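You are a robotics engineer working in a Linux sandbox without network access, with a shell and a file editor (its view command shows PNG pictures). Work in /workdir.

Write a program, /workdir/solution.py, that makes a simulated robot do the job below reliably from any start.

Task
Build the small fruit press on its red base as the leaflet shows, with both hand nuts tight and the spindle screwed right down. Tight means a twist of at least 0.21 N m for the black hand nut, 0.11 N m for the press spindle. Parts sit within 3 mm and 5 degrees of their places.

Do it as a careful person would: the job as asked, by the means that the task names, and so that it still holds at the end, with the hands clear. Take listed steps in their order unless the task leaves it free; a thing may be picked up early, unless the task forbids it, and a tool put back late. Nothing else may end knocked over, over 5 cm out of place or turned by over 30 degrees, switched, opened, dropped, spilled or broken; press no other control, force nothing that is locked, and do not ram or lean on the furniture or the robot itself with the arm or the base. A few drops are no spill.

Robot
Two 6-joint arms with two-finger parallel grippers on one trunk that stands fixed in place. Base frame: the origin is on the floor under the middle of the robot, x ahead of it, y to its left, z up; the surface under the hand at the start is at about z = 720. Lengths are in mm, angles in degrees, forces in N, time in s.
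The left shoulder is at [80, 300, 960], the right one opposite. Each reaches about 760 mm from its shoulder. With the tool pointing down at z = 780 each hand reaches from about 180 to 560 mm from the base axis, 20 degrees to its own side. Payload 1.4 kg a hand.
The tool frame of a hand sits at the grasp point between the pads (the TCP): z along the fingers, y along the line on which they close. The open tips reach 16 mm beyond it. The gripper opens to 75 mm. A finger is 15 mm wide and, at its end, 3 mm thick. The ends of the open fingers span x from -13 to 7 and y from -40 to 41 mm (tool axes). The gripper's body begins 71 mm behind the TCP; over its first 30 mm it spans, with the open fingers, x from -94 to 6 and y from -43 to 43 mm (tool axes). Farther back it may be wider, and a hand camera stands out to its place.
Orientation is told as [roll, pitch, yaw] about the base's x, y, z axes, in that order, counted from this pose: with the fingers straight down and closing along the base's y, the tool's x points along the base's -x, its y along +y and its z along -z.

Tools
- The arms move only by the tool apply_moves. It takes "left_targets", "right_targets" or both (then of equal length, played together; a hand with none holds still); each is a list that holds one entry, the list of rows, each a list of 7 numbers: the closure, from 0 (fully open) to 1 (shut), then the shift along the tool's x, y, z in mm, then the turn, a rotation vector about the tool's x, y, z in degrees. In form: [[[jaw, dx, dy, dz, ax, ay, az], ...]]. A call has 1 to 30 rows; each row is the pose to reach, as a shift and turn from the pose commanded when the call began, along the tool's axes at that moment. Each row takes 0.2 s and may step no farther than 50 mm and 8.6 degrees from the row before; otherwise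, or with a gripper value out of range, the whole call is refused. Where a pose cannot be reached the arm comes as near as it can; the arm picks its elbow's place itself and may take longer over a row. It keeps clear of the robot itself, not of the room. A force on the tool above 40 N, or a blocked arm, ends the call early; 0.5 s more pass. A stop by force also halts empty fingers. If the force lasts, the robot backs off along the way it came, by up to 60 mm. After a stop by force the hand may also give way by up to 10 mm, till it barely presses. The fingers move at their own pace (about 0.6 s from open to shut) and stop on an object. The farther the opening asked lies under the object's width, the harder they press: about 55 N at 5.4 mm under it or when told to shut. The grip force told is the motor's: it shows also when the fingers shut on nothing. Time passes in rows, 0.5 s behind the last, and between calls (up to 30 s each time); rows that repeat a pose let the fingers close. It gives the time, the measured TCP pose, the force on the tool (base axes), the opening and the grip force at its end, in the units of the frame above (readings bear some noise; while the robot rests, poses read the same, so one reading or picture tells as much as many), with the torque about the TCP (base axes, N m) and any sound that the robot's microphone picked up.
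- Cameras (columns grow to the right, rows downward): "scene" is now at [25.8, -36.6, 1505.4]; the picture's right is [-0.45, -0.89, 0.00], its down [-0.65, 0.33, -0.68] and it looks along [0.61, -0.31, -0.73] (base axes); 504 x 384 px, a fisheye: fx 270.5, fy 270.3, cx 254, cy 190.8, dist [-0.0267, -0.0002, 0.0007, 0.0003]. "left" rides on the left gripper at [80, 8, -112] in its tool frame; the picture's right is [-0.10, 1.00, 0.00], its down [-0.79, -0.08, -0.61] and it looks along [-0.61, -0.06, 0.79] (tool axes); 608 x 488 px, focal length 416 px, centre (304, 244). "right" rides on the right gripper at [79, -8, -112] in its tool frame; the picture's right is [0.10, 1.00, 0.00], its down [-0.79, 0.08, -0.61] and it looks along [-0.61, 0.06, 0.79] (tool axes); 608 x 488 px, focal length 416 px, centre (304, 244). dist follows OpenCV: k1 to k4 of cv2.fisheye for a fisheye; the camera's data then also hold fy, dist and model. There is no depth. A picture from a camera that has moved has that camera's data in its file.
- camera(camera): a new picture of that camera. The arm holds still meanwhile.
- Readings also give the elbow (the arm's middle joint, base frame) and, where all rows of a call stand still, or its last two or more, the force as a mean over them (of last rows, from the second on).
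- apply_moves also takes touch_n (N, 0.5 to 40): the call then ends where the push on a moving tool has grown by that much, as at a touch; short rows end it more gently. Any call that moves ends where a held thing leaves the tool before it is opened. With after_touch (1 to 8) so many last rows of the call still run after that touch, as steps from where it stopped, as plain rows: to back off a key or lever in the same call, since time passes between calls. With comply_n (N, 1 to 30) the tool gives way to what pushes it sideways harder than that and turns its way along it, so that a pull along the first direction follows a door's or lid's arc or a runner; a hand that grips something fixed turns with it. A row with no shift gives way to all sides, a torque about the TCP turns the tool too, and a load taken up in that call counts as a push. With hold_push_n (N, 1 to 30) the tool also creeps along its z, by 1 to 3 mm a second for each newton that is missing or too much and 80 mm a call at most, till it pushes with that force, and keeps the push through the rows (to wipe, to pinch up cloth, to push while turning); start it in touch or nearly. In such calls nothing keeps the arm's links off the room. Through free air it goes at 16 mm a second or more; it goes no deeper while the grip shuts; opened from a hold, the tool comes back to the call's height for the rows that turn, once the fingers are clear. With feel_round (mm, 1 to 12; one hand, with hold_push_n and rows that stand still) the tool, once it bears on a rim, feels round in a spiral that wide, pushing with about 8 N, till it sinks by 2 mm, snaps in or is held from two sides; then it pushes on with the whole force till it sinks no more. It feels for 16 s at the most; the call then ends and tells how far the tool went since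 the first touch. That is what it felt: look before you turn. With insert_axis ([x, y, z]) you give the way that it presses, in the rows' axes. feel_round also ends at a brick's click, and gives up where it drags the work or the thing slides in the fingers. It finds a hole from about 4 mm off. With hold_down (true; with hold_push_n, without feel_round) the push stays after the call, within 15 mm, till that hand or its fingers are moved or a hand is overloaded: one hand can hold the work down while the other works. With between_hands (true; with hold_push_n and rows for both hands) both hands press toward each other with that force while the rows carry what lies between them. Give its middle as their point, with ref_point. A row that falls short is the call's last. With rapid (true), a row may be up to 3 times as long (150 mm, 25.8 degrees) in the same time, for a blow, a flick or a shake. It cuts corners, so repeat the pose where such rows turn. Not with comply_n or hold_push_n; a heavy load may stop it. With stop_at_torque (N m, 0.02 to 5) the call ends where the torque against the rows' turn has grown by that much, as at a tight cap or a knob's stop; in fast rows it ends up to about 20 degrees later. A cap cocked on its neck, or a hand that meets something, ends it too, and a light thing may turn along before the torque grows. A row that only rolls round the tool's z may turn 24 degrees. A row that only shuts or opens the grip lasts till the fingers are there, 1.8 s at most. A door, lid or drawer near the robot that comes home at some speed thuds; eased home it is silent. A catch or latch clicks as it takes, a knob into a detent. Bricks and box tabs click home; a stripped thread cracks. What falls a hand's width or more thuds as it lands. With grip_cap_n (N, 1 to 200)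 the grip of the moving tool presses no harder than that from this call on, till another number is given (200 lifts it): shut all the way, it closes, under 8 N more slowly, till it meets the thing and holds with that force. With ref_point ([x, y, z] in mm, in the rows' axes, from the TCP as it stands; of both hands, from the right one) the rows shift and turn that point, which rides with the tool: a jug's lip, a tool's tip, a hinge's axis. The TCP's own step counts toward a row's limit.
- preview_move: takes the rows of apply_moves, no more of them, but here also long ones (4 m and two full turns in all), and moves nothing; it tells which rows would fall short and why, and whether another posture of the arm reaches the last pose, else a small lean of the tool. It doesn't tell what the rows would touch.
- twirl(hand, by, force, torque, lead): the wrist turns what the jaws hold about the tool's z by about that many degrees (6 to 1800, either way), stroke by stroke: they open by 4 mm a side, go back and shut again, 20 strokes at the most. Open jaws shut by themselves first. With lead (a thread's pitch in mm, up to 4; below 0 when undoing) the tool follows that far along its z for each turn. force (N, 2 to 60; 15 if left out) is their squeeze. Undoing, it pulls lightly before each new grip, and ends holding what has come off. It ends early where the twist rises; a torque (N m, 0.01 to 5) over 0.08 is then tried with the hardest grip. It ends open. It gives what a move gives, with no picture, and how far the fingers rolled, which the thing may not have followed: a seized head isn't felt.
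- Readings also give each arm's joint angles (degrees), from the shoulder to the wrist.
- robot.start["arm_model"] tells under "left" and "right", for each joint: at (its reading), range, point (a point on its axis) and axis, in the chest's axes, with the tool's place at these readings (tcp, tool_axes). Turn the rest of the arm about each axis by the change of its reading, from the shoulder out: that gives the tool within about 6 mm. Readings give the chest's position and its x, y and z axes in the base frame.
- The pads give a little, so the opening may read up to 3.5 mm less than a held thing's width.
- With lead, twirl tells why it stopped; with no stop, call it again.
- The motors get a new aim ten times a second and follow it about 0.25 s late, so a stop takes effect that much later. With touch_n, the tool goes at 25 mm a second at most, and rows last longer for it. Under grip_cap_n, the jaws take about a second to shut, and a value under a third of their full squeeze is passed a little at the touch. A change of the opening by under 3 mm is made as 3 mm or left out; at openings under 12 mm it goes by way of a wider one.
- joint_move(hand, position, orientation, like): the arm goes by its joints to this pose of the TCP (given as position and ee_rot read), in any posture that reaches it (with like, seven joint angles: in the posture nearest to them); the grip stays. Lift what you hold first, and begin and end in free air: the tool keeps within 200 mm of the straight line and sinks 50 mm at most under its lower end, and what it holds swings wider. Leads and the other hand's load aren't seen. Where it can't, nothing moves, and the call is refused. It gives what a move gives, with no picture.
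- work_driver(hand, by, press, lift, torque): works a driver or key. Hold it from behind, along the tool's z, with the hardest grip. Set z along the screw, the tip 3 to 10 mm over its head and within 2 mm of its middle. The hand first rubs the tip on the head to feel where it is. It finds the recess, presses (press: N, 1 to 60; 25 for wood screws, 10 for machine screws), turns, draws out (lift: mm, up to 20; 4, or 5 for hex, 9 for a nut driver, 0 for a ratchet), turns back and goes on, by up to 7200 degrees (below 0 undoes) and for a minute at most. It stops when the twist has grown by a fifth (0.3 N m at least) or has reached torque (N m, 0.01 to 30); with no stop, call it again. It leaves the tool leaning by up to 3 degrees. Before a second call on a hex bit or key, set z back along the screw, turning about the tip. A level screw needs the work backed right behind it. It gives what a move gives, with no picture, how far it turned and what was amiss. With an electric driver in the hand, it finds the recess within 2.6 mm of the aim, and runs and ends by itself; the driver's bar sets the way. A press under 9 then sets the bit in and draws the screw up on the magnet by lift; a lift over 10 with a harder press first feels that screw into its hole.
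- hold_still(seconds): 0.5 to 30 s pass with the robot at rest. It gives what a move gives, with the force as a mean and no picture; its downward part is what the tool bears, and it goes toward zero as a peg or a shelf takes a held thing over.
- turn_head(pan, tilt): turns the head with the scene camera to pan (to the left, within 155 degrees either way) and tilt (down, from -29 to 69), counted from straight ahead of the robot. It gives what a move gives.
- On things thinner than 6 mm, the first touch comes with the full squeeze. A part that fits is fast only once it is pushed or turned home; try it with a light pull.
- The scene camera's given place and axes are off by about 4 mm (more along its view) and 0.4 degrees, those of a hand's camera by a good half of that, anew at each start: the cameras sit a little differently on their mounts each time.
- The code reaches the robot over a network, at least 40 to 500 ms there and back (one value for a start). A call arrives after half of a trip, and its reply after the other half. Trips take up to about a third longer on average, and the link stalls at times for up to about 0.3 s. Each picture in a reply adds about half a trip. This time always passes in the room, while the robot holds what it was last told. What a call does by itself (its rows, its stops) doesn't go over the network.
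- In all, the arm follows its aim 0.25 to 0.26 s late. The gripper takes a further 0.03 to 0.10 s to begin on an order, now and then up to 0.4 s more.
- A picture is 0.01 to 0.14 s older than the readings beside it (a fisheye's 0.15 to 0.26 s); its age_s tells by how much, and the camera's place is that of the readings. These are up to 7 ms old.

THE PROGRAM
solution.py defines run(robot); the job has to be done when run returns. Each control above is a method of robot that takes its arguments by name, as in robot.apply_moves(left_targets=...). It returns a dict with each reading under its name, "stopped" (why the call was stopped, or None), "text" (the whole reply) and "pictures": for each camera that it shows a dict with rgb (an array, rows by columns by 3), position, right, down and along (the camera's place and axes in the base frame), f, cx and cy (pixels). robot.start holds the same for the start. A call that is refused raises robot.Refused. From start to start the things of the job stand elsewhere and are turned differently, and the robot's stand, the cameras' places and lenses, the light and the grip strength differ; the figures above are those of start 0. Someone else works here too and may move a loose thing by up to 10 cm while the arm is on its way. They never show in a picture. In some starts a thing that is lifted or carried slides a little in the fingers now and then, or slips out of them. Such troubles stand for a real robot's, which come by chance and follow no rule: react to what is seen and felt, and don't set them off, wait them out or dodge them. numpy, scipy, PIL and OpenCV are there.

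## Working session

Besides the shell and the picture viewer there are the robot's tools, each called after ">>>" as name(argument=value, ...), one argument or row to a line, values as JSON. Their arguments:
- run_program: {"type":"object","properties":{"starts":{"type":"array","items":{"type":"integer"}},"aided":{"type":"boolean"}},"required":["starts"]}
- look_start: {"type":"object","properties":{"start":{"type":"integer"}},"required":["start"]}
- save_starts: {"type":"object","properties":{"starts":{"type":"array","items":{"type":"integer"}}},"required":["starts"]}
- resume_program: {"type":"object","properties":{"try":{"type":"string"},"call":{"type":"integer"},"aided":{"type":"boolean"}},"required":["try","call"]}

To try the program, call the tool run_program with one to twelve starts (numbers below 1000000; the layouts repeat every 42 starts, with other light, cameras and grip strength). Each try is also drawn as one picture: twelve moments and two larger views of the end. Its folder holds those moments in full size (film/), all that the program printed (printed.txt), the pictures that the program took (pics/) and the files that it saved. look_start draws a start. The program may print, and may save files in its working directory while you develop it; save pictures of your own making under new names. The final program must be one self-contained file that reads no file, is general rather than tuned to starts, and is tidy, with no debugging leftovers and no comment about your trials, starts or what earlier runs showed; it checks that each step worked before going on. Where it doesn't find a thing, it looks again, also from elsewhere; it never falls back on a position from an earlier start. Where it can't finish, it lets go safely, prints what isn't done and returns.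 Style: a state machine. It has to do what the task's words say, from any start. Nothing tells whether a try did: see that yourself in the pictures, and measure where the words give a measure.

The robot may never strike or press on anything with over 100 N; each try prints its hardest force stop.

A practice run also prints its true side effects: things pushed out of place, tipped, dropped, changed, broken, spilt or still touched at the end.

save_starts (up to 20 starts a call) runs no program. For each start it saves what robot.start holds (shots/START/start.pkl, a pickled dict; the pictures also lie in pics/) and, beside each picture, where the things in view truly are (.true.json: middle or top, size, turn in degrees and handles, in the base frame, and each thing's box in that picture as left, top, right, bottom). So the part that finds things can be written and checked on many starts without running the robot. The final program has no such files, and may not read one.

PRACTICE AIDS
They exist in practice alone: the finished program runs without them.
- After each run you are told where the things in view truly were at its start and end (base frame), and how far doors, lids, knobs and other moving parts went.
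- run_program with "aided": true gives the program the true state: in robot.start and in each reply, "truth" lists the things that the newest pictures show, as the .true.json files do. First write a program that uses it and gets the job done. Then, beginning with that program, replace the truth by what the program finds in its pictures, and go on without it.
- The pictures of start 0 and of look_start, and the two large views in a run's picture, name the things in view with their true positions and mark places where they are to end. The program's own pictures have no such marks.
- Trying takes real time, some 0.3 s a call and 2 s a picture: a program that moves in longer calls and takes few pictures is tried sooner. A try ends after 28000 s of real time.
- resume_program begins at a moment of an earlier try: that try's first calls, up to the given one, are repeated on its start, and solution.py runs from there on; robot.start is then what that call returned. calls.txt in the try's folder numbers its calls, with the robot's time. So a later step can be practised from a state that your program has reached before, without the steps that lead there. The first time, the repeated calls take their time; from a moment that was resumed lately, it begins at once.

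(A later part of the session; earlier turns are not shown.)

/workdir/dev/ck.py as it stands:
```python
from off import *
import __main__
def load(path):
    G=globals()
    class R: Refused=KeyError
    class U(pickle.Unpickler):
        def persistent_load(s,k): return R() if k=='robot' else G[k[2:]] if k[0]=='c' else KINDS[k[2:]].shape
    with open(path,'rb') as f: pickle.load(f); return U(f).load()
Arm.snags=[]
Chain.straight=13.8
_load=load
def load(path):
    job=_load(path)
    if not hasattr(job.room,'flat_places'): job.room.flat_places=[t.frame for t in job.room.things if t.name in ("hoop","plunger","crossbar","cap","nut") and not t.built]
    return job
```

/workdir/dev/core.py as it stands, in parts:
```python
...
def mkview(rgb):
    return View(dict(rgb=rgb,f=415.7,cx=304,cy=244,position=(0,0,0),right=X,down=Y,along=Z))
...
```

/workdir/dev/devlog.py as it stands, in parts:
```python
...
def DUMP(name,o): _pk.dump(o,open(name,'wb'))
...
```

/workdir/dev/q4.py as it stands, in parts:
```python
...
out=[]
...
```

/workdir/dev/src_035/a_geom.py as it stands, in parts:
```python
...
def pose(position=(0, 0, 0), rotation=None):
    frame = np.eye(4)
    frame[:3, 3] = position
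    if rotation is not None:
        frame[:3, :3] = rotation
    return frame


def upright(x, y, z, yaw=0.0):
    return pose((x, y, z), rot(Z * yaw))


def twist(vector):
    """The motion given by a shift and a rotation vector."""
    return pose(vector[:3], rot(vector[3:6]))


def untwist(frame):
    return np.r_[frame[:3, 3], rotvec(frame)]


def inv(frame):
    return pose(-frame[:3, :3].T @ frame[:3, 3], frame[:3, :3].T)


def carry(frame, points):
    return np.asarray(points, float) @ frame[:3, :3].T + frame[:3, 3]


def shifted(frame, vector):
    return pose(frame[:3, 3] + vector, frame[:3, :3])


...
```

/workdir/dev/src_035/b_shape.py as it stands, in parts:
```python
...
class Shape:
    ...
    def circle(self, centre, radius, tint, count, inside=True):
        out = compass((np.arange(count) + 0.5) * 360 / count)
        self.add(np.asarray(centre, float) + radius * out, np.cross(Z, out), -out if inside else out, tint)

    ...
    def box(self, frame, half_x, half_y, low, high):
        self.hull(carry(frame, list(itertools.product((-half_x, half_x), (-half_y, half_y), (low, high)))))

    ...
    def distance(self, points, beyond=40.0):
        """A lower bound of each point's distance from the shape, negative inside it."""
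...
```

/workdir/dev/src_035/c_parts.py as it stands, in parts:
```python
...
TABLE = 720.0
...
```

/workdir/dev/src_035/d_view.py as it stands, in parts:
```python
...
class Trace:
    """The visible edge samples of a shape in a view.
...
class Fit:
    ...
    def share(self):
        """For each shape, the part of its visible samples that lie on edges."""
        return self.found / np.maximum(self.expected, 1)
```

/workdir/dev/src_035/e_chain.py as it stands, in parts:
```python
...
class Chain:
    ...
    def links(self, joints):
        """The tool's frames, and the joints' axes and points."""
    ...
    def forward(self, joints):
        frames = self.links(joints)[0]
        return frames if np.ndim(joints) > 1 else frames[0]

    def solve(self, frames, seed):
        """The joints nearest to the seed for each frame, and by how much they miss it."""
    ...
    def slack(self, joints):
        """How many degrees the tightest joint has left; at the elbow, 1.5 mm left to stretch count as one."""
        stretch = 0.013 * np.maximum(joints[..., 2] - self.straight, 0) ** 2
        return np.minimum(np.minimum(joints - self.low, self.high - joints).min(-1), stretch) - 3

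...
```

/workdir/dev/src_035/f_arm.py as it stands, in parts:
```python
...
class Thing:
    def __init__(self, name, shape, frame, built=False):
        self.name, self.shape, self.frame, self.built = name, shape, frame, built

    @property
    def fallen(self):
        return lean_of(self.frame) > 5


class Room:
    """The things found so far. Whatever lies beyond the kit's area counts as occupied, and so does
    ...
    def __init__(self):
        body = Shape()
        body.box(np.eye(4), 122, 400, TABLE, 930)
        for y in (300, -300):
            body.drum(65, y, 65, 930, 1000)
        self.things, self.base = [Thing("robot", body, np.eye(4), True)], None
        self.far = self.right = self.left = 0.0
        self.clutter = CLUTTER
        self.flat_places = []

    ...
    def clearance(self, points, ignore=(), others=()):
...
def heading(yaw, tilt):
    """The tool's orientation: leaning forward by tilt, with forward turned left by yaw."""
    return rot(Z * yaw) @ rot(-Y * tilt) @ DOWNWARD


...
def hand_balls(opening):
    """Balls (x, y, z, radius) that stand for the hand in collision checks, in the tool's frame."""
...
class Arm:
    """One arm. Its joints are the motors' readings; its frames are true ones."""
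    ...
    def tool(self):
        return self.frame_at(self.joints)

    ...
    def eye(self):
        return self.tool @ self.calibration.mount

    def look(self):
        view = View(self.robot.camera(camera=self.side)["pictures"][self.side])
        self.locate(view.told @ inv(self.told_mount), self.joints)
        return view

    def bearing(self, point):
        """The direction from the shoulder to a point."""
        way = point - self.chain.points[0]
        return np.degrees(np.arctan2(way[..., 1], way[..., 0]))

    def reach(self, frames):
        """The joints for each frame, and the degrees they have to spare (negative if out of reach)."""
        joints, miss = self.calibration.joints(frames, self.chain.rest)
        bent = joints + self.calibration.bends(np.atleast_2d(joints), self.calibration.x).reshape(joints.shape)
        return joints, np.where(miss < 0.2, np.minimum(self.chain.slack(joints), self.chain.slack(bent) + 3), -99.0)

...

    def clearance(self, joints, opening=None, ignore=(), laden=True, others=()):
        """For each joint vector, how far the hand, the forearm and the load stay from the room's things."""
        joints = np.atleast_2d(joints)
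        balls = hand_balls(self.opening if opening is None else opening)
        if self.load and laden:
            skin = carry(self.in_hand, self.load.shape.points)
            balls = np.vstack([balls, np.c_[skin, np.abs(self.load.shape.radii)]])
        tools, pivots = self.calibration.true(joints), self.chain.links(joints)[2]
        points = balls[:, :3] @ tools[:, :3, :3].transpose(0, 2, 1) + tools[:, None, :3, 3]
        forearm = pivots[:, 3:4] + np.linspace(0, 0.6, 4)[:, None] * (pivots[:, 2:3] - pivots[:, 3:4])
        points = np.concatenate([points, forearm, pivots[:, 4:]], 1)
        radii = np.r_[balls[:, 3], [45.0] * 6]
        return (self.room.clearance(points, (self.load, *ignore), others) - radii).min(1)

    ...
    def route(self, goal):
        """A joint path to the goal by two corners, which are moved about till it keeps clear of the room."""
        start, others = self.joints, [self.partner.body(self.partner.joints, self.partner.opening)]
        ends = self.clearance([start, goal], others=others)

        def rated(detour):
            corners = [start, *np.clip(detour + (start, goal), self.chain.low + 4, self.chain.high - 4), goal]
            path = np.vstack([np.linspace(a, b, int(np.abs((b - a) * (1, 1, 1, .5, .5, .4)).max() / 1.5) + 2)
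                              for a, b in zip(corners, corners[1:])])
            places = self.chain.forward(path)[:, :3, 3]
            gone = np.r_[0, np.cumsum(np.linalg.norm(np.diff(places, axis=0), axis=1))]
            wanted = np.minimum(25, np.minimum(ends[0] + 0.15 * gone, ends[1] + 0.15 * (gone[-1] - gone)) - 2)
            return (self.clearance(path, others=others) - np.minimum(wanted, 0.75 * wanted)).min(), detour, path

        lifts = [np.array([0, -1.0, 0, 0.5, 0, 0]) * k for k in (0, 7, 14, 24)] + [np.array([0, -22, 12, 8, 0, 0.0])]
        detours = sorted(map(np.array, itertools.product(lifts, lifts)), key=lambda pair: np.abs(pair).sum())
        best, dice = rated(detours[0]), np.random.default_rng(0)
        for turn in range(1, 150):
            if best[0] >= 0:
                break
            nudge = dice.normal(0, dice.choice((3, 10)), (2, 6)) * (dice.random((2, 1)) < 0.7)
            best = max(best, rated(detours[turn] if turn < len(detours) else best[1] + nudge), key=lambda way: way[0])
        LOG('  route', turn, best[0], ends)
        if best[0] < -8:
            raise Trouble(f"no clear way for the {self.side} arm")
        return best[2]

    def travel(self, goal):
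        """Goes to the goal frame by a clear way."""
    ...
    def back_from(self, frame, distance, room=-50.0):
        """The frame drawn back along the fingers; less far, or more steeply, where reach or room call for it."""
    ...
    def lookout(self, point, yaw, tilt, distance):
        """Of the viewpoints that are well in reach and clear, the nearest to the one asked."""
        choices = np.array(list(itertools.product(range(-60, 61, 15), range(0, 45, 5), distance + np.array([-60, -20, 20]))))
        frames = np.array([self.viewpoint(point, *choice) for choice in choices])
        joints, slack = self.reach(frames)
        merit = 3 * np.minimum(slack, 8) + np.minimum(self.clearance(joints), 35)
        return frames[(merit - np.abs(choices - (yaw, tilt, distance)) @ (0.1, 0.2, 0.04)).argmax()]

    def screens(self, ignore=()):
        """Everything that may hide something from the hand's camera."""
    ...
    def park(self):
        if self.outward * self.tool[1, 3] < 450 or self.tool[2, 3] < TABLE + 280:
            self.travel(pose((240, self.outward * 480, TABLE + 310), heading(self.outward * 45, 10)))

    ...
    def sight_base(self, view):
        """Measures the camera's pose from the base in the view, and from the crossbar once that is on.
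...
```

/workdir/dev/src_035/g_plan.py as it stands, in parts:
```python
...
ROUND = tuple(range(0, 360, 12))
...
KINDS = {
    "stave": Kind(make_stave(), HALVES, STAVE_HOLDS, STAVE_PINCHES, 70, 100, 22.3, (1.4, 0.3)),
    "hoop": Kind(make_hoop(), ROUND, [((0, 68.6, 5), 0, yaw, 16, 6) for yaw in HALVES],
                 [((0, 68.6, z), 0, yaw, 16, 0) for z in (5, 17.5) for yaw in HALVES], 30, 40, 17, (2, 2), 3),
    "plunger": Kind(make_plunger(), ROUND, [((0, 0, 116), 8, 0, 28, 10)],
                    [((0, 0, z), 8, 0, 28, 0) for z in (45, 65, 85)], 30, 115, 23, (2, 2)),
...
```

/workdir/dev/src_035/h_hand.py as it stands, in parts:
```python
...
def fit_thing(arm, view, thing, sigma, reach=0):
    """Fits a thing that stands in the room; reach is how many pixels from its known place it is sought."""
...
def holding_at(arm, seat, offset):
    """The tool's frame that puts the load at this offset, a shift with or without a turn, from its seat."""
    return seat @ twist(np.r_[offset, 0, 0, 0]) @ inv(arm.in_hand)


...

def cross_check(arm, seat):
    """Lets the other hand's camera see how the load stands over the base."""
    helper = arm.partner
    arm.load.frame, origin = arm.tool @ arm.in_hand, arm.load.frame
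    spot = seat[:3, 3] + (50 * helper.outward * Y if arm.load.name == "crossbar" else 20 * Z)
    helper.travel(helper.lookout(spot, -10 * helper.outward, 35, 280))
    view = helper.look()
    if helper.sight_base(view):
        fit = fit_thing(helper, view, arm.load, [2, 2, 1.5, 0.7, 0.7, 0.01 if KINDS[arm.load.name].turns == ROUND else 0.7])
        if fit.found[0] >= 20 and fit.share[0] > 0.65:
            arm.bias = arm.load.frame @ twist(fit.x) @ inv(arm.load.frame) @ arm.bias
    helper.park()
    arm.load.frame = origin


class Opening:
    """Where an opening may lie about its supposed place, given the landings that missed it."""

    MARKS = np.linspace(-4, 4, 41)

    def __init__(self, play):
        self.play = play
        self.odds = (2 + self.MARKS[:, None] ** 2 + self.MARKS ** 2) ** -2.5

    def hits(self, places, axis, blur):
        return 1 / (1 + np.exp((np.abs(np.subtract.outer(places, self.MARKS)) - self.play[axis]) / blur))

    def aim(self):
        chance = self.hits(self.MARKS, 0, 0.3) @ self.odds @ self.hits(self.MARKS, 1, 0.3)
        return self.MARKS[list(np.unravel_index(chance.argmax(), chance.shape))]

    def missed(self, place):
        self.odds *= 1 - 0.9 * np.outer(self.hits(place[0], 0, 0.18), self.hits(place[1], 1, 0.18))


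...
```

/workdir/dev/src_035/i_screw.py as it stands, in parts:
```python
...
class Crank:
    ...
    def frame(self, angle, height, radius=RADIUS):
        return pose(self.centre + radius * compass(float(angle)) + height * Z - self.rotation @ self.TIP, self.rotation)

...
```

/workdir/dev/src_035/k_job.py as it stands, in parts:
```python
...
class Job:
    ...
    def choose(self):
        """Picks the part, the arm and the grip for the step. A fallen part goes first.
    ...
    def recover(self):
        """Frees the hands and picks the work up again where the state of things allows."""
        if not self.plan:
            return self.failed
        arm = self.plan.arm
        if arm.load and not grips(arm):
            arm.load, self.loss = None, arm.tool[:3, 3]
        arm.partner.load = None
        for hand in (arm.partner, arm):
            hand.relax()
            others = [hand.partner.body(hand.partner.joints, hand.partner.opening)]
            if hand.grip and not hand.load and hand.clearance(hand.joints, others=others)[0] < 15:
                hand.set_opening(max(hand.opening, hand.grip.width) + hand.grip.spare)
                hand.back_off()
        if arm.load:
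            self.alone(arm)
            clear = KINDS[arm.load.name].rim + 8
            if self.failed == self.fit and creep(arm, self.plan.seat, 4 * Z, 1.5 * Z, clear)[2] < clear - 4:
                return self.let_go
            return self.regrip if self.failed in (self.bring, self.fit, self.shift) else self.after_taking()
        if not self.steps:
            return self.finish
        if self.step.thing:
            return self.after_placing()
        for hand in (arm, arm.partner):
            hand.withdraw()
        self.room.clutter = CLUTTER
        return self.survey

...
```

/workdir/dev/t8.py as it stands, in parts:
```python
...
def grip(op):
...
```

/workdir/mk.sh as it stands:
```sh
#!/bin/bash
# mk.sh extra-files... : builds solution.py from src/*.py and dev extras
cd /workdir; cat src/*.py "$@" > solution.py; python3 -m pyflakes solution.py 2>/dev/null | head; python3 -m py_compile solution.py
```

```bash
cd /workdir/dev && grep -E "^43[1-3]\b" ../runs/035_start28/calls.txt | cut -c1-400; cat > q6.py <<'EOF'
from ck import *
job=load('/workdir/runs/035_start28/s5.pkl'); job.choose(); p=job.plan; a=p.arm
f=p.thing.frame@upright(0,0,0,p.turn)@p.grip.frame
print(a.side,p.grip.tilt,f)
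a.opening=52
for d,r in ((110,8),(38,-50),(0,-50)):
    g=a.back_from(f,d,r) if d else f; j,s=a.reach(g); t,ax,pv=a.chain.links(j)
    print(d,j,s,a.clearance(j),'tool',g[:3,3],'cam',carry(g,(84,0,-118)),'\n',pv[0])
EOF
python3 q6.py; grep -A8 -B12 -m1 "robot's body" ../runs/033_start19/log.txt | cut -c1-200
```

```text
431 929.9 s apply_moves
432 930.3 s camera
433 932.3 s apply_moves
left 30 [[ -0.75  -0.5    0.43 315.44]
 [ -0.43   0.87   0.25 237.6 ]
 [ -0.5    0.    -0.87 739.05]
 [  0.     0.     0.     1.  ]]
110 [ 32.74 -10.58 149.54  25.08 114.95  61.82] 21.45793256193619 [11.72] tool [267.81 210.1  834.32] cam [153.72 144.23 894.51] 
 [[  60.02  299.98  919.1 ]
 [  76.82  289.13  960.  ]
 [  36.09  315.3  1219.54]
 [ 209.47  203.82 1074.14]
 [ 258.53  172.3  1013.82]
 [ 242.01  200.55  972.18]]
38 [ 24.36   7.49 153.37  -0.61 112.69  52.94] 17.633840195478825 [21.46] tool [298.99 228.1  771.96] cam [184.89 162.23 832.15] 
 [[  60.02  299.98  919.1 ]
 [  78.22  291.69  960.  ]
 [ 109.6   277.45 1221.75]
 [ 234.46  220.92 1009.99]
 [ 291.12  195.29  953.68]
 [ 272.88  218.43  909.67]]
0 [ 20.51  18.89 152.65 -12.9  111.49  48.97] 18.354634185586207 [2.48] tool [315.44 237.6  739.05] cam [201.35 171.73 799.25] 
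 [[  60.02  299.98  919.1 ]
 [  78.74  292.93  960.  ]
 [ 158.84  262.93 1209.77]
 [ 248.22  229.51  976.27]
 [ 307.92  207.2   921.72]
 [ 289.19  227.95  876.74]]
3831    exam [502.08  28.13 786.2 ] 95.5 67 130 0.47 0.5
3831    exam [500.29  22.09 781.59] 94.82 97 128 0.69 0.44
3832    exam [458.05 -55.17 870.48] -119.94 32 55 0.48 0.6
3832    exam [451.12 -67.96 871.11] 59.7 41 72 0.49 0.65
3832    exam [551.07 -59.74 785.2 ] 0.0 117 169 0.65 0.16
3832    exam [545.38 -57.22 772.27] 0.03 76 121 0.57 0.23
3832 STOCK missing [] [('sta', 398, 115, 728, 0), ('sta', 484, 114, 728, 0), ('sta', 527, 114, 728, 1), ('sta', 570, 113, 728, 1), ('sta', 410, -245, 728, 0), ('sta', 453, -245, 728, 0), ('sta', 539, 
3832 STATE choose t 1914.1 call 678
3840 MOVE cap left 16.47 (30, 285) [ 395.9  -240.19  759.15] 119.63 False 0
3840 STATE fetch t 1914.1 call 678
3857   TEXT 679 stops so far: 1, the hardest at 42 N
3857   route 7 1.02 [45.   25.55]
3860   TEXT 680 left hand out of reach, approached as far as the arm can: row 19 (row 19: the arm would meet the robot's body; short by 9.0 mm and 0.0 degrees)
3860   TEXT 680 stops so far: 1, the hardest at 42 N
3860 STOP None ["left hand out of reach, approached as far as the arm can: row 19 (row 19: the arm would meet the robot's body; short by 9.0 mm and 0.0 degrees)"]
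3860 TROUBLE the left arm was stopped: out of reach
3860 STATE recover t 1951.0 call 680
3861   TEXT 681 stops so far: 1, the hardest at 42 N
3861   TEXT 682 stops so far: 1, the hardest at 42 N
3861 STATE survey t 1953.5 call 682
3862   route 5 2.0 [-32.74  45.  ]
```

View /workdir/runs/035_start28/film.png

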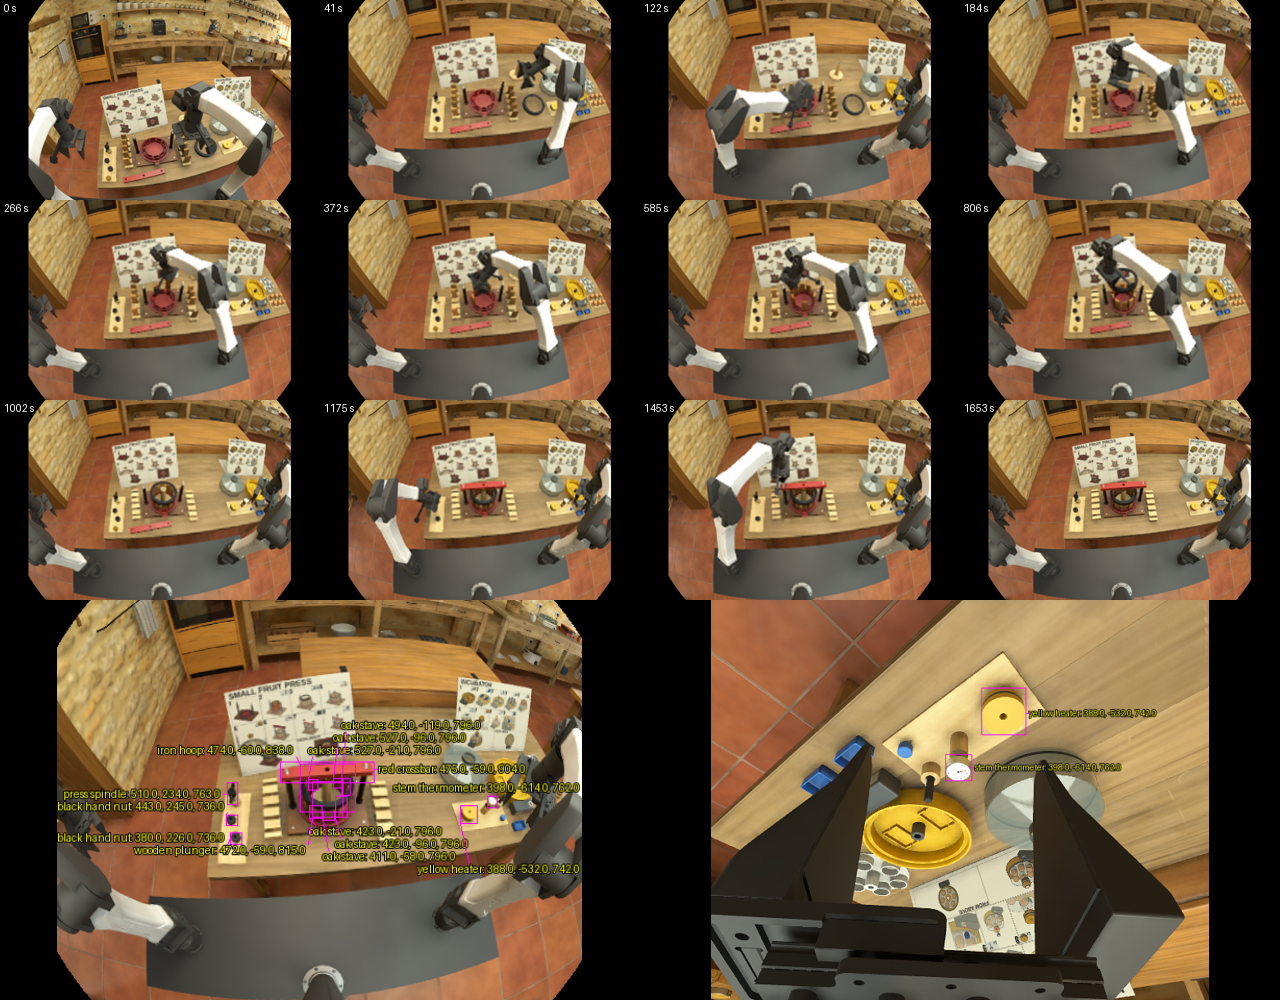

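```bash
cd /workdir && cat > dev/j3.py <<'EOF'
def run(robot):
    room=Room(); rng=np.random.default_rng(1); out=[]
    arms=[Arm(robot,s,room) for s in ('left','right')]
    for arm in arms:
        here=arm.chain.forward(arm.joints); n=0
        while n<170:
            p=np.array([rng.uniform(200,360),arm.outward*rng.uniform(-120,420),rng.uniform(735,1000)])
            f=pose(p,heading(arm.bearing(p)+rng.uniform(-70,70),rng.uniform(0,50)))
            j,miss=arm.chain.solve(f,arm.chain.rest)
            if miss>0.1 or arm.chain.slack(j)<2: continue
            b=hand_balls(50); P=carry(f,b[:,:3]); c=(room.things[0].shape.distance(P,90.)-b[:,3]).min()
            if not -15<c<45: continue
            far=shifted(f,(70,0,40))
            if arm.chain.solve(far,j)[1]>0.1: continue
            top=pose((far[0,3],far[1,3],1030),far[:3,:3])
            rows=[[0.33,*untwist(inv(here)@g).tolist()] for g in (top,far,f)]
            try: t=robot.preview_move(**{arm.side+'_targets':[rows]})['text']
            except robot.Refused as e: t='REF '+str(e)
            out.append((arm.side,f,j,c,t)); n+=1
    DUMP('prev.pkl',out)
EOF
./mk.sh dev/devlog.py dev/j3.py
```

```text
(no output)
```

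>>> run_program(
  starts=[0],
  aided=true,
)

```text
start 0: the program ran to its end; ended at 111 s after 340 calls; force stops 0; side effects: none; picture: runs/036_start0/film.png
truly, at the start (base frame, mm): brass thrust cap middle [391.0, 213.0, 733.0], turned -81.0 degrees; oak stave middle [388.0, 108.0, 778.0], turned 3.0 degrees; oak stave middle [431.0, 110.0, 778.0], turned 3.0 degrees; iron hoop middle [404.0, -368.0, 730.0], turned -100.0 degrees; oak stave middle [474.0, 112.0, 778.0], turned 3.0 degrees; oak stave middle [517.0, 114.0, 778.0], turned 3.0 degrees; wooden plunger middle [575.0, -355.0, 789.0], turned -92.0 degrees; oak stave middle [383.0, -233.0, 778.0], turned 1.0 degrees; oak stave middle [426.0, -232.0, 778.0], turned 1.0 degrees; oak stave middle [560.0, 116.0, 778.0], turned 3.0 degrees; oak stave middle [469.0, -231.0, 778.0], turned 1.0 degrees; oak stave middle [512.0, -230.0, 778.0], turned 1.0 degrees; oak stave middle [340.0, -234.0, 778.0], turned 1.0 degrees; red crossbar middle [316.0, -37.0, 729.0], turned -95.0 degrees; black hand nut middle [452.0, 211.0, 736.0], turned -81.0 degrees; black hand nut middle [505.0, 244.0, 736.0], turned -81.0 degrees
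truly, at the end (base frame, mm): brass thrust cap middle [391.0, 213.0, 733.0], turned -81.0 degrees; oak stave middle [388.0, 108.0, 778.0], turned 3.0 degrees; oak stave middle [431.0, 110.0, 778.0], turned 3.0 degrees; iron hoop middle [404.0, -368.0, 730.0], turned -100.0 degrees; oak stave middle [474.0, 112.0, 778.0], turned 3.0 degrees; oak stave middle [517.0, 114.0, 778.0], turned 3.0 degrees; wooden plunger middle [575.0, -355.0, 789.0], turned -92.0 degrees; oak stave middle [383.0, -233.0, 778.0], turned 1.0 degrees; oak stave middle [426.0, -232.0, 778.0], turned 1.0 degrees; oak stave middle [560.0, 116.0, 778.0], turned 3.0 degrees; oak stave middle [469.0, -231.0, 778.0], turned 1.0 degrees; oak stave middle [512.0, -230.0, 778.0], turned 1.0 degrees; oak stave middle [340.0, -234.0, 778.0], turned 1.0 degrees; red crossbar middle [316.0, -37.0, 729.0], turned -95.0 degrees; black hand nut middle [452.0, 211.0, 736.0], turned -81.0 degrees; black hand nut middle [505.0, 244.0, 736.0], turned -81.0 degrees
```

```bash
cd /workdir/dev && cat > q7.py <<'EOF'
from off import *
import re
O=pickle.load(open('/workdir/runs/036_start0/prev.pkl','rb'))
print(O[0][4][:400]); print(O[5][4][:400])
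R=[]
for side,f,j,c,t in O:
    body="robot's body" in t
    cam=carry(f,(80,0,-112))
    R.append((c,body,side[0],cam,f[:3,3],re.sub(r'\s+',' ',t)[:130]))
R.sort(key=lambda r:-r[0])
for lo in range(-15,45,5):
    S=[r for r in R if lo<=r[0]<lo+5]; print(lo,len(S),sum(r[1] for r in S))
for r in [r for r in R if r[1]][:25]: print(round(r[0]),r[2],r[3].round(),r[4].round(),r[5])
print()
for r in [r for r in R if not r[1]][-25:]: print(round(r[0]),r[2],r[3].round(),r[4].round(),r[5][:60])
EOF
python3 q7.py
```

```text
every row is in reach
every row is in reach
-15 15 6
-10 19 4
-5 23 5
0 14 1
5 17 4
10 35 7
15 24 7
20 32 12
25 44 8
30 37 7
35 41 8
40 39 0
40 r [ 185. -212.  827.] [ 248. -295.  737.] right hand would fall short: row 3 (row 3: the arm would meet the robot's body; short by 11.0 mm and 0.0 degrees; no clear posture
39 l [220. 328. 770.] [213. 191. 755.] left hand would fall short: row 3 (row 3: the arm would meet the robot's body; short by 17.0 mm and 0.0 degrees; no clear posture 
36 l [214. 243. 852.] [212. 160. 742.] left hand would fall short: row 3 (row 3: the arm would meet the robot's body; short by 22.0 mm and 0.0 degrees; no clear posture 
36 r [ 188. -205.  760.] [219. -72. 744.] right hand would fall short: row 3 (row 3: the arm would meet the robot's body; short by 20.0 mm and 0.0 degrees; no clear posture
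36 r [ 191. -368.  807.] [ 223. -236.  783.] right hand would fall short: row 3 (row 3: the arm would meet the robot's body; short by 16.0 mm and 0.0 degrees; no clear posture
35 r [ 266. -224.  834.] [ 212. -102.  801.] right hand would fall short: row 3 (row 3: the arm would meet the robot's body; short by 8.0 mm and 0.0 degrees; no clear posture 
35 l [194. 186. 808.] [215.  56. 770.] left hand would fall short: row 3 (row 3: the arm would meet the robot's body; short by 22.0 mm and 0.0 degrees; no clear posture 
35 l [205. 313. 853.] [209. 226. 747.] left hand would fall short: row 3 (row 3: the arm would meet the robot's body; short by 22.0 mm and 0.0 degrees; no clear posture 
34 r [ 200. -309.  824.] [ 210. -199.  741.] right hand would fall short: row 3 (row 3: the arm would meet the robot's body; short by 22.0 mm and 0.0 degrees; no clear posture
34 l [227. 263. 858.] [212. 144. 791.] left hand would fall short: row 3 (row 3: the arm would meet the robot's body; short by 15.0 mm and 0.0 degrees; no clear posture 
33 l [271.  58. 821.] [217. -54. 762.] left hand would fall short: row 3 (row 3: the arm would meet the robot's body; short by 25.0 mm and 0.0 degrees; no clear posture 
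33 r [ 179. -226.  856.] [ 216. -101.  811.] right hand would fall short: row 3 (row 3: the arm would meet the robot's body; short by 19.0 mm and 0.0 degrees; no clear posture
33 r [181.  -6. 795.] [305.  49. 772.] right hand would fall short: row 3 (row 3: the arm would meet the robot's body; short by 4.0 mm and 0.0 degrees; no clear posture 
30 l [248. 132. 887.] [214.  19. 816.] left hand would fall short: row 3 (row 3: the arm would meet the robot's body; short by 7.0 mm and 0.0 degrees; no clear posture r
30 r [ 178. -260.  856.] [ 206. -354.  759.] right hand would fall short: row 3 (row 3: the arm would meet the robot's body; short by 26.0 mm and 0.0 degrees; no clear posture
29 l [177. 136. 821.] [287. 203. 772.] left hand would fall short: row 3 (row 3: the arm would meet the robot's body; short by 20.0 mm and 0.0 degrees; no clear posture 
29 r [ 259. -230.  841.] [ 215. -122.  767.] right hand would fall short: row 3 (row 3: the arm would meet the robot's body; short by 30.0 mm and 0.0 degrees; no clear posture
28 l [173. 282. 863.] [227. 374. 777.] left hand would fall short: row 3 (row 3: the arm would meet the robot's body; short by 6.0 mm and 0.0 degrees; no clear posture r
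28 r [192. -73. 823.] [204.  45. 753.] right hand would fall short: row 3 (row 3: the arm would meet the robot's body; short by 30.0 mm and 0.0 degrees; no clear posture
27 l [172. 324. 855.] [228. 219. 787.] left hand would fall short: row 3 (row 3: the arm would meet the robot's body; short by 8.0 mm and 0.0 degrees; no clear posture r
26 r [171. -10. 818.] [218. 116. 790.] right hand would fall short: row 3 (row 3: the arm would meet the robot's body; short by 26.0 mm and 0.0 degrees; no clear posture
26 r [ 195. -156.  854.] [201. -29. 801.] right hand would fall short: row 3 (row 3: the arm would meet the robot's body; short by 31.0 mm and 0.0 degrees; no clear posture
25 r [ 169. -153.  851.] [216. -36. 794.] right hand would fall short: row 3 (row 3: the arm would meet the robot's body; short by 24.0 mm and 0.0 degrees; no clear posture
24 r [ 188. -230.  818.] [201. -97. 782.] right hand would fall short: row 3 (row 3: the arm would meet the robot's body; short by 35.0 mm and 0.0 degrees; no clear posture
23 r [ 169. -222.  806.] [ 235. -332.  758.] right hand would fall short: row 3 (row 3: the arm would meet the robot's body; short by 29.0 mm and 0.0 degrees; no clear posture

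-5 l [127. 192. 943.] [239. 256. 895.] every row is in reach
-5 r [  98. -206.  940.] [ 207. -230.  860.] every row is in reach
-5 l [142.   5. 883.] [248.  25. 797.] every row is in reach
-5 l [115. 389. 942.] [221. 315. 896.] every row is in reach
-6 l [143.  75. 879.] [272.  89. 834.] every row is in reach
-6 r [ 143. -185.  925.] [ 275. -164.  891.] every row is in reach
-7 r [ 141. -252.  894.] [ 257. -181.  878.] every row is in reach
-7 r [ 141. -265.  985.] [ 273. -257.  948.] every row is in reach
-8 r [ 115. -190.  940.] [ 247. -181.  903.] every row is in reach
-8 l [141. -11. 882.] [274.  -4. 848.] every row is in reach
-9 r [ 139. -138.  918.] [254. -65. 896.] every row is in reach
-9 r [ 138. -371.  920.] [ 223. -336.  818.] every row is in reach
-9 l [135. 340. 946.] [267. 327. 910.] every row is in reach
-9 r [ 139. -168.  918.] [ 265. -215.  886.] every row is in reach
-9 l [140. -25. 898.] [273. -13. 866.] every row is in reach
-10 r [ 139. -158.  871.] [ 266. -171.  821.] every row is in reach
-10 r [ 121. -337. 1009.] [ 236. -262.  996.] every row is in reach
-10 r [ 134. -277. 1008.] [ 268. -280.  976.] every row is in reach
-11 r [124.  52. 933.] [204.  69. 822.] right hand would fall short: row 1, 2 (row 1: joint 4 at its
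-11 r [122.   2. 935.] [247.   3. 876.] every row is in reach
-12 r [ 136. -338.  889.] [ 251. -303.  821.] every row is in reach
-12 l [136.  18. 882.] [252.  44. 813.] every row is in reach
-12 l [134. -38. 936.] [ 244. -116.  906.] every row is in reach
-12 l [135.  21. 796.] [231. -64. 745.] left hand would fall short: row 2, 3 (row 2: the arm would m
-12 l [137.  21. 886.] [270.  -4. 862.] every row is in reach
```

```bash
cd /workdir/dev && cat > q8.py <<'EOF'
from off import *
import re
O=pickle.load(open('/workdir/runs/036_start0/prev.pkl','rb'))
b=hand_balls(50); D=[]
for side,f,j,c,t in O:
    bad="robot's body" in t and 'row 3' in t.split('(')[0]
    if not bad and 'every row' not in t: continue
    m=re.findall(r'row 3: the arm would meet the robot.s body; short by ([\d.]+)',t)
    D.append((carry(f,b[:,:3]),bad,float(m[0]) if m else -1))
P=np.array([d[0] for d in D]); Y_=np.array([d[1] for d in D]); S=np.array([d[2] for d in D]); print(len(D),Y_.sum())
res=[]
for X1 in range(170,245,5):
  for Z1 in range(780,900,5):
    for Y1 in (250,300,350,400,450):
      q=np.stack([P[...,0]-X1,np.abs(P[...,1])-Y1,P[...,2]-Z1],-1); d=np.linalg.norm(np.maximum(q,0),axis=-1)+np.minimum(q.max(-1),0)
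      c=(d-b[:,3]).min(1); res.append((((c<0)!=Y_).sum(),X1,Z1,Y1,c[Y_].max(),c[~Y_].min()))
res.sort(); print(*res[:8],sep='\n')
cam=P[:,-1]; tip=P[:,:10].mean(1)
im=np.full((700,900,3),255,'u1')
for Pk,y in zip(P,Y_):
    for k,col in ((-1,(0,0,255) if y else (0,160,0)),(Pk[:,2].argmin(),(255,0,255) if y else (200,200,0))):
        cv2.circle(im,(int((Pk[k,0]-90)*3),int((1000-Pk[k,2])*2.4)),3,col,-1)
for x in range(100,380,20): cv2.putText(im,str(x),((x-90)*3-10,690),0,0.4,(0,0,0))
for z in range(720,1000,20): cv2.putText(im,str(z),(0,int((1000-z)*2.4)),0,0.4,(0,0,0))
cv2.imwrite('m.png',im)
EOF
python3 q8.py
```

```text
309 69
(np.int64(16), 170, 850, 400, np.float64(134.22009871145082), np.float64(-44.31340435526738))
(np.int64(17), 170, 850, 450, np.float64(134.22009871145082), np.float64(-44.31340435526738))
(np.int64(17), 175, 850, 400, np.float64(133.1539869152718), np.float64(-49.31340435526738))
(np.int64(17), 180, 845, 400, np.float64(137.2072611677754), np.float64(-54.31340435526738))
(np.int64(18), 170, 855, 400, np.float64(129.36048834826886), np.float64(-44.31340435526738))
(np.int64(18), 175, 845, 400, np.float64(138.06115740439586), np.float64(-49.31340435526738))
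(np.int64(19), 170, 850, 350, np.float64(134.22009871145082), np.float64(-44.31340435526738))
(np.int64(19), 170, 855, 450, np.float64(129.36048834826886), np.float64(-44.31340435526738))
```

View /workdir/dev/m.png

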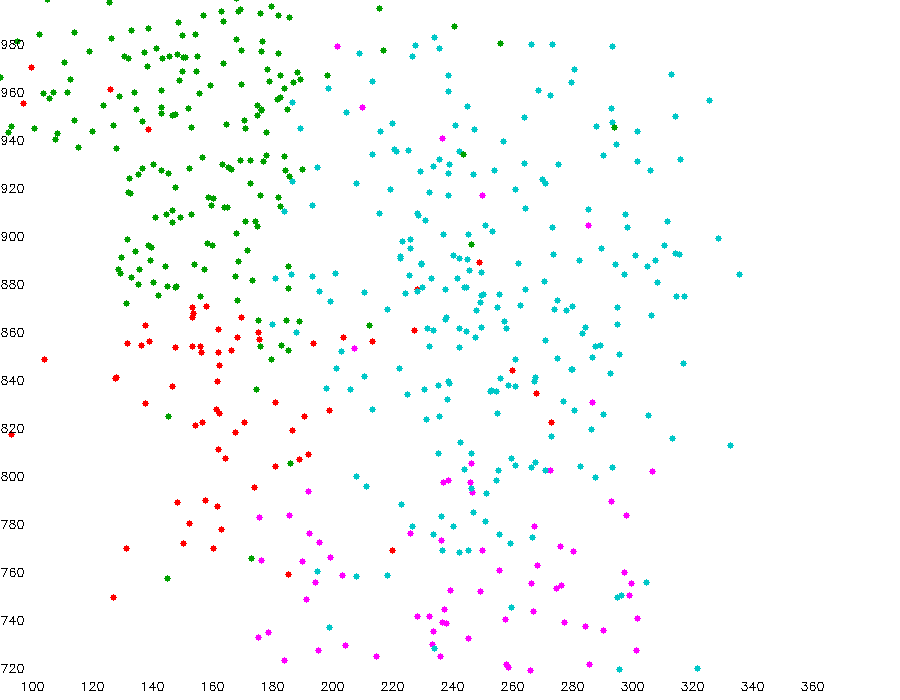

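```bash
cd /workdir && python3 - <<'EOF'
import re
p='src/f_arm.py'; s=open(p).read()
s=s.replace("""        body.box(np.eye(4), 122, 400, TABLE, 930)
""","""        body.box(np.eye(4), 180, 400, TABLE, 858)
        body.box(np.eye(4), 122, 400, 858, 930)
""")
s=s.replace("""    def clearance(self, joints, opening=None, ignore=(), laden=True, others=()):""","""    @property
    def others(self):
        return [self.partner.body(self.partner.joints, self.partner.opening)]

    def clearance(self, joints, opening=None, ignore=(), laden=True, others=()):""")
s=s.replace("""        start, others = self.joints, [self.partner.body(self.partner.joints, self.partner.opening)]
""","""        start, others = self.joints, self.others
""")
s=s.replace("""        merit = 3 * np.minimum(slack, 8) + np.minimum(self.clearance(joints), 35)
""","""        merit = 3 * np.minimum(slack, 8) + np.minimum(self.clearance(joints, others=self.others), 35)
""")
open(p,'w').write(s)
p='src/k_job.py'; s=open(p).read()
s=s.replace("""            others = [hand.partner.body(hand.partner.joints, hand.partner.opening)]
            if hand.grip and not hand.load and hand.clearance(hand.joints, others=others)[0] < 15:""","""            if hand.grip and not hand.load and hand.clearance(hand.joints, others=hand.others)[0] < 15:""")
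open(p,'w').write(s)
p='src/h_hand.py'; s=open(p).read()
a=s.index("def cross_check"); b=s.index("class Opening")
s=s[:a]+'''def cross_check(arm, seat):
    """Lets the other hand's camera see how the load stands over the base, if that hand can get there."""
    helper, thing = arm.partner, arm.load
    thing.frame, origin = arm.tool @ arm.in_hand, thing.frame
    spot = seat[:3, 3] + (50 * helper.outward * Y if thing.name == "crossbar" else 20 * Z)
    with contextlib.suppress(Trouble):
        helper.travel(helper.lookout(spot, -10 * helper.outward, 35, 280))
        view = helper.look()
        if helper.sight_base(view):
            fit = fit_thing(helper, view, thing, [2, 2, 1.5, 0.7, 0.7, 0.01 if KINDS[thing.name].turns == ROUND else 0.7])
            if fit.found[0] >= 20 and fit.share[0] > 0.65:
                arm.bias = thing.frame @ twist(fit.x) @ inv(thing.frame) @ arm.bias
    helper.park()
    thing.frame = origin


'''+s[b:]
open(p,'w').write(s)
EOF
head -22 src/a_geom.py; cat dev/q4.py; cat dev/core.py dev/off.py
```

```text
import itertools

import cv2
import numpy as np
from scipy.ndimage import maximum_filter
from scipy.optimize import linear_sum_assignment
from scipy.spatial import ConvexHull
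from scipy.spatial.transform import Rotation

# ---------------------------------------------------------------- rigid motions (mm, degrees)

X, Y, Z = np.eye(3)
DOWNWARD = np.diag([-1.0, 1.0, -1.0])


def unit(v):
    return v / np.maximum(np.linalg.norm(v, axis=-1, keepdims=True), 1e-12)


def rot(vector):
    return cv2.Rodrigues(np.radians(np.asarray(vector, float)))[0]

# plan the whole sequence from cal.pkl
from ck import *
import core,time
out=[]
def LOG(*a):
    if a[0]=='MOVE': out.append('%s%s%d%s:%.0f'%(a[1][:3] if a[1]!='stave' else 'WT'[a[4][0]<20],a[2][0],a[4][1],'' if a[-1]=='final' else '>',a[3]) if a[4] else a[1]+'XXX')
core.LOG=LOG
for f in sorted(glob.glob(f'/workdir/runs/{sys.argv[1]}/cal.pkl')):
    job=load(f); out.clear(); t0=time.time()
    if job.room.clutter: continue
    try:
      while job.steps:
        job.choose(); p=job.plan
        if p.seat is None: p.thing.frame=job.step.seat; out[-1]+='RELAY'
        else: p.thing.frame=p.seat
        if p.final or p.seat is None:
            if p.thing.name=='nut': q,sw=plan_strokes(job.arms,p.thing,job.step.seat); out[-1]+='(%s%d/%d)'%(q.arm.side[0],q.grip.tilt,sw)
            p.thing.built=True; job.steps.pop(0)
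    except Trouble as t: out.append(str(t))
    print(f.split('/')[-2][-2:],' '.join(out),int(time.time()-t0),flush=True)
import sys,glob,pickle; sys.path.insert(0,'/workdir/dev')
for _f in sorted(glob.glob('/workdir/src/*.py')): exec(compile(open(_f).read(),_f,'exec'))
exec(open('/workdir/dev/parts_p.py').read())
np.set_printoptions(precision=2,suppress=True,linewidth=200)
def LOG(*a): pass
def mkview(rgb):
    return View(dict(rgb=rgb,f=415.7,cx=304,cy=244,position=(0,0,0),right=X,down=Y,along=Z))
def draw(view,traces,sc=2,g=0.7):
    im=cv2.resize((255*(view.rgb[...,::-1]/255).clip(0,1)**g).astype('u1'),None,fx=sc,fy=sc,interpolation=cv2.INTER_CUBIC)
    for t in traces:
        t.scan(3); pl,w=t.match(np.zeros(len(t.points)),0.7)
        for p,ww in zip(t.pixels,w): cv2.circle(im,tuple(np.round(((p+0.5)*sc-0.5)*8).astype(int)),8,(0,255,0) if ww>0.3 else (255,0,255),-1,cv2.LINE_AA,3)
    return im[::-1,::-1].copy() if view.bend is None else im
def crop(view,traces,sc=3,size=150,g=0.7):
    im=draw(view,traces,sc,g); p=np.vstack([t.pixels for t in traces]); c=(p.min(0)+p.max(0))/2 if len(p) else np.array([300,240])
    if view.bend is None: c=np.array([view.width,view.height])-c
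    return cv2.getRectSubPix(im,(int(size*sc),int(size*sc)),tuple(map(float,c*sc)))
def sheet(ims,cols,name='/workdir/dev/m.png'):
    ims=list(ims)
    while len(ims)%cols: ims.append(ims[0]*0)
    cv2.imwrite(name,np.vstack([np.hstack(ims[i:i+cols]) for i in range(0,len(ims),cols)]))
from core import *
import json
def SHOW(*a): pass
KIND={'oak stave':'stave','iron hoop':'hoop','wooden plunger':'plunger','brass thrust cap':'cap','black hand nut':'nut','red crossbar':'crossbar','press spindle':'spindle'}
MID={'stave':50,'hoop':10,'plunger':69.5,'cap':7,'crossbar':9,'nut':10,'spindle':37}
SH={k:v.shape for k,v in KINDS.items()}; SH.update(base=make_base(),rack=make_rack(),holder=make_holder())
def pic(d,n,side):
    f=f'{d}/pics/{n:03d}_{side}'; j=json.load(open(f+'.json')); rgb=cv2.imread(f+'.png')[...,::-1]
    return rgb,j
def looks(pat):
    for f in sorted(glob.glob(f'/workdir/runs/{pat}/looks.pkl')):
        d=f.rsplit('/',1)[0]
        P=[p for p in sorted(glob.glob(d+'/pics/*.png'),key=lambda p:int(p.rsplit('/',1)[1].split('_')[0])) if 'scene' not in p and '/000_' not in p]
        for L,p in zip(pickle.load(open(f,'rb')),P):
            assert L['side'] in p,(p,L['n']); L['dir']=d; L['st']=d.split('start')[1]; L['png']=p; yield L
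def viewof(L): return mkview(cv2.imread(L['png'])[...,::-1])
def screens_of(L,eye,skip,load=None):
    hand=inv(L['mount']); S=[(make_gripper(L['opening']),hand,1.5)]
    for n,fr,built,isload in L['things']:
        if n in SH and not skip(n,built,isload): S.append((SH[n],hand@L['as_taken'] if isload else inv(eye)@fr,1.5))
    return S
```

```bash
cd /workdir && sed -i '1s/.*/import contextlib\nimport itertools/' src/a_geom.py && cd dev && python3 - <<'EOF'
s=open('q4.py').read()
s=s.replace("""        if p.seat is None: p.thing.frame""","""        if p.final and p.thing.name in('crossbar','nut','spindle'):
            a,h=p.arm,p.arm.partner
            h.joints=h.reach(pose((240, h.outward * 480, TABLE + 310), heading(h.outward * 45, 10)))[0]; h.opening=42
            a.load,a.in_hand,a.opening=p.thing,inv(p.grip.frame),p.grip.width
            a.joints=a.reach(holding_at(a,p.seat,(KINDS[p.thing.name].rim+13)*Z))[0]; p.thing.frame=a.tool@a.in_hand
            spot = p.seat[:3, 3] + (50 * h.outward * Y if p.thing.name == "crossbar" else 20 * Z)
            f=h.lookout(spot, -10 * h.outward, 35, 280); j,sl=h.reach(f); c=h.clearance(j,others=h.others)[0]; path=h.route(j); h.joints=j
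            v=mkview(np.zeros((488,608,3),'u1')); n=len(Trace(v,p.thing.shape,inv(h.eye)@p.thing.frame,h.screens([p.thing])).points)
            out[-1]+='[c%d/%d s%d d%d n%d]'%(c,h.clearance(path,others=h.others).min(),sl,np.linalg.norm(h.eye[:3,3]-spot),n); a.load=None
        if p.seat is None: p.thing.frame""").replace("f.split('/')[-2][-2:]","fn.split('/')[-2][-2:]").replace("for f in sorted(glob","for fn in sorted(glob").replace("job=load(f)","job=load(fn); job.room.things[1]=Room().things[0]")
open('q4.py','w').write(s)
EOF
(python3 q4.py '035_start2*' > a1.txt 2>&1 & python3 q4.py '035_start3*' > a2.txt 2>&1; wait); cat a1.txt a2.txt
```

```text
20 Wr30:12 Wr35:9 Wr40:4 Wr5:12 Wl25:12 Wr30:-2 Wr30:-3 Tr10:6 Wl20:6 Tl30:6 hoor15:6 plur30:-1 capr30:13 cror25:11[c45/40 s35 d299 n105] nutl25:15[c34/34 s30 d300 n30](l35/120) nutr35:14[c40/40 s9 d299 n26](r15/140) spil45:5[c40/40 s21 d300 n58] 30
21 Wr30:12 Wr35:9 Tl40:3 Wr5:10 Wl25:12 Wr30:-4 Wr30:-5 Tr10:2 Tr25:9 Tl30:6 hoor15:6 plur25:2 capl30:17 cror35:11[c45/43 s37 d300 n109] nutl25:15[c38/38 s27 d300 n30](l35/120) nutl15>:9 nutr20:14[c41/41 s28 d300 n28](r25/120) spil45:6[c44/44 s17 d300 n59] 33
22 Wr30:12 Wr35:7 Tr40:4 Wr10:9 Wl25:12 Wr30:-5 Wr30:-5 Tr10:1 Wl20:6 Tl25:7 hoor15:7 plur25:2 capl30:16 cror35:11[c45/40 s37 d300 n106] nutl25:15[c33/33 s35 d299 n35](l35/120) nutl0>:9 nutr20:14[c37/37 s35 d300 n28](r30/120) spil45:7[c26/26 s16 d299 n57] 36
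28 Wr35:10 Wr30:12 Wr40:4 Wr5:12 Wl25:12 Wr30:-2 Wr30:-3 Tr10:6 Tr25:8 Tl25:7 hoor15:7 plur40:-8 capr35:12 cror20:10[c40/40 s37 d300 n99] nutl25:15[c32/32 s30 d300 n30](l35/120) nutr35:14[c37/37 s7 d300 n31](r15/140) spil45:7[c24/24 s21 d300 n58] 31
31 Wr30:12 Wr35:9 Wr40:3 Wr5:10 Wl30:11 Wr30:-4 Wr30:-5 Tr10:2 Tr25:9 Tl35:3 hoor15:7 plur25:2 capr35:12 cror35:11[c45/42 s29 d299 n106] nutl35:14[c24/24 s11 d300 n20](l35/90) nutr35:13[c43/43 s18 d299 n34](r30/120) spil50:2[c25/25 s19 d300 n56] 29
37 Wr30:11 Wr35:8 Tl40:3 Wr10:8 Wl25:12 Wr35:-5 Wr35:-6 Wl45:-12 Tr20:8 Tl25:7 hoor15:7 plur25:2 capl30:13 cror35:9[c45/42 s38 d300 n110] nutl25:15[c32/32 s25 d299 n30](l35/120) nutl15>:8 nutr20:13[c39/39 s29 d300 n28](r30/120) spil45:7[c39/39 s16 d299 n57] 34
38 Wr30:12 Wl40:4 Tr40:4 Wr5:10 Wl25:12 Wr30:-4 Wr30:-5 Tr10:1 Tr25:9 Tl25:7 hoor15:6 plur35:-6 capl30:12 cror35:11[c45/42 s37 d300 n107] nutl25:15[c37/37 s26 d299 n30](l35/120) nutl0>:9 nutr20:14[c42/42 s31 d300 n28](r30/120) spil40:7[c29/29 s16 d299 n57] 37
39 Wr30:11 Wr35:8 Wr40:3 Wr5:12 Wl30:12 Wr30:-2 Wr30:-3 Tr10:6 Wl20:6 Tl30:6 hoor15:7 plur30:-1 capr30:16 cror25:12[c44/41 s37 d300 n104] nutl25:15[c26/26 s31 d300 n33](l35/120) nutl0>:10 nutr30:15[c39/39 s11 d300 n24](r15/140) spil45:6[c35/35 s22 d300 n54] 35
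```

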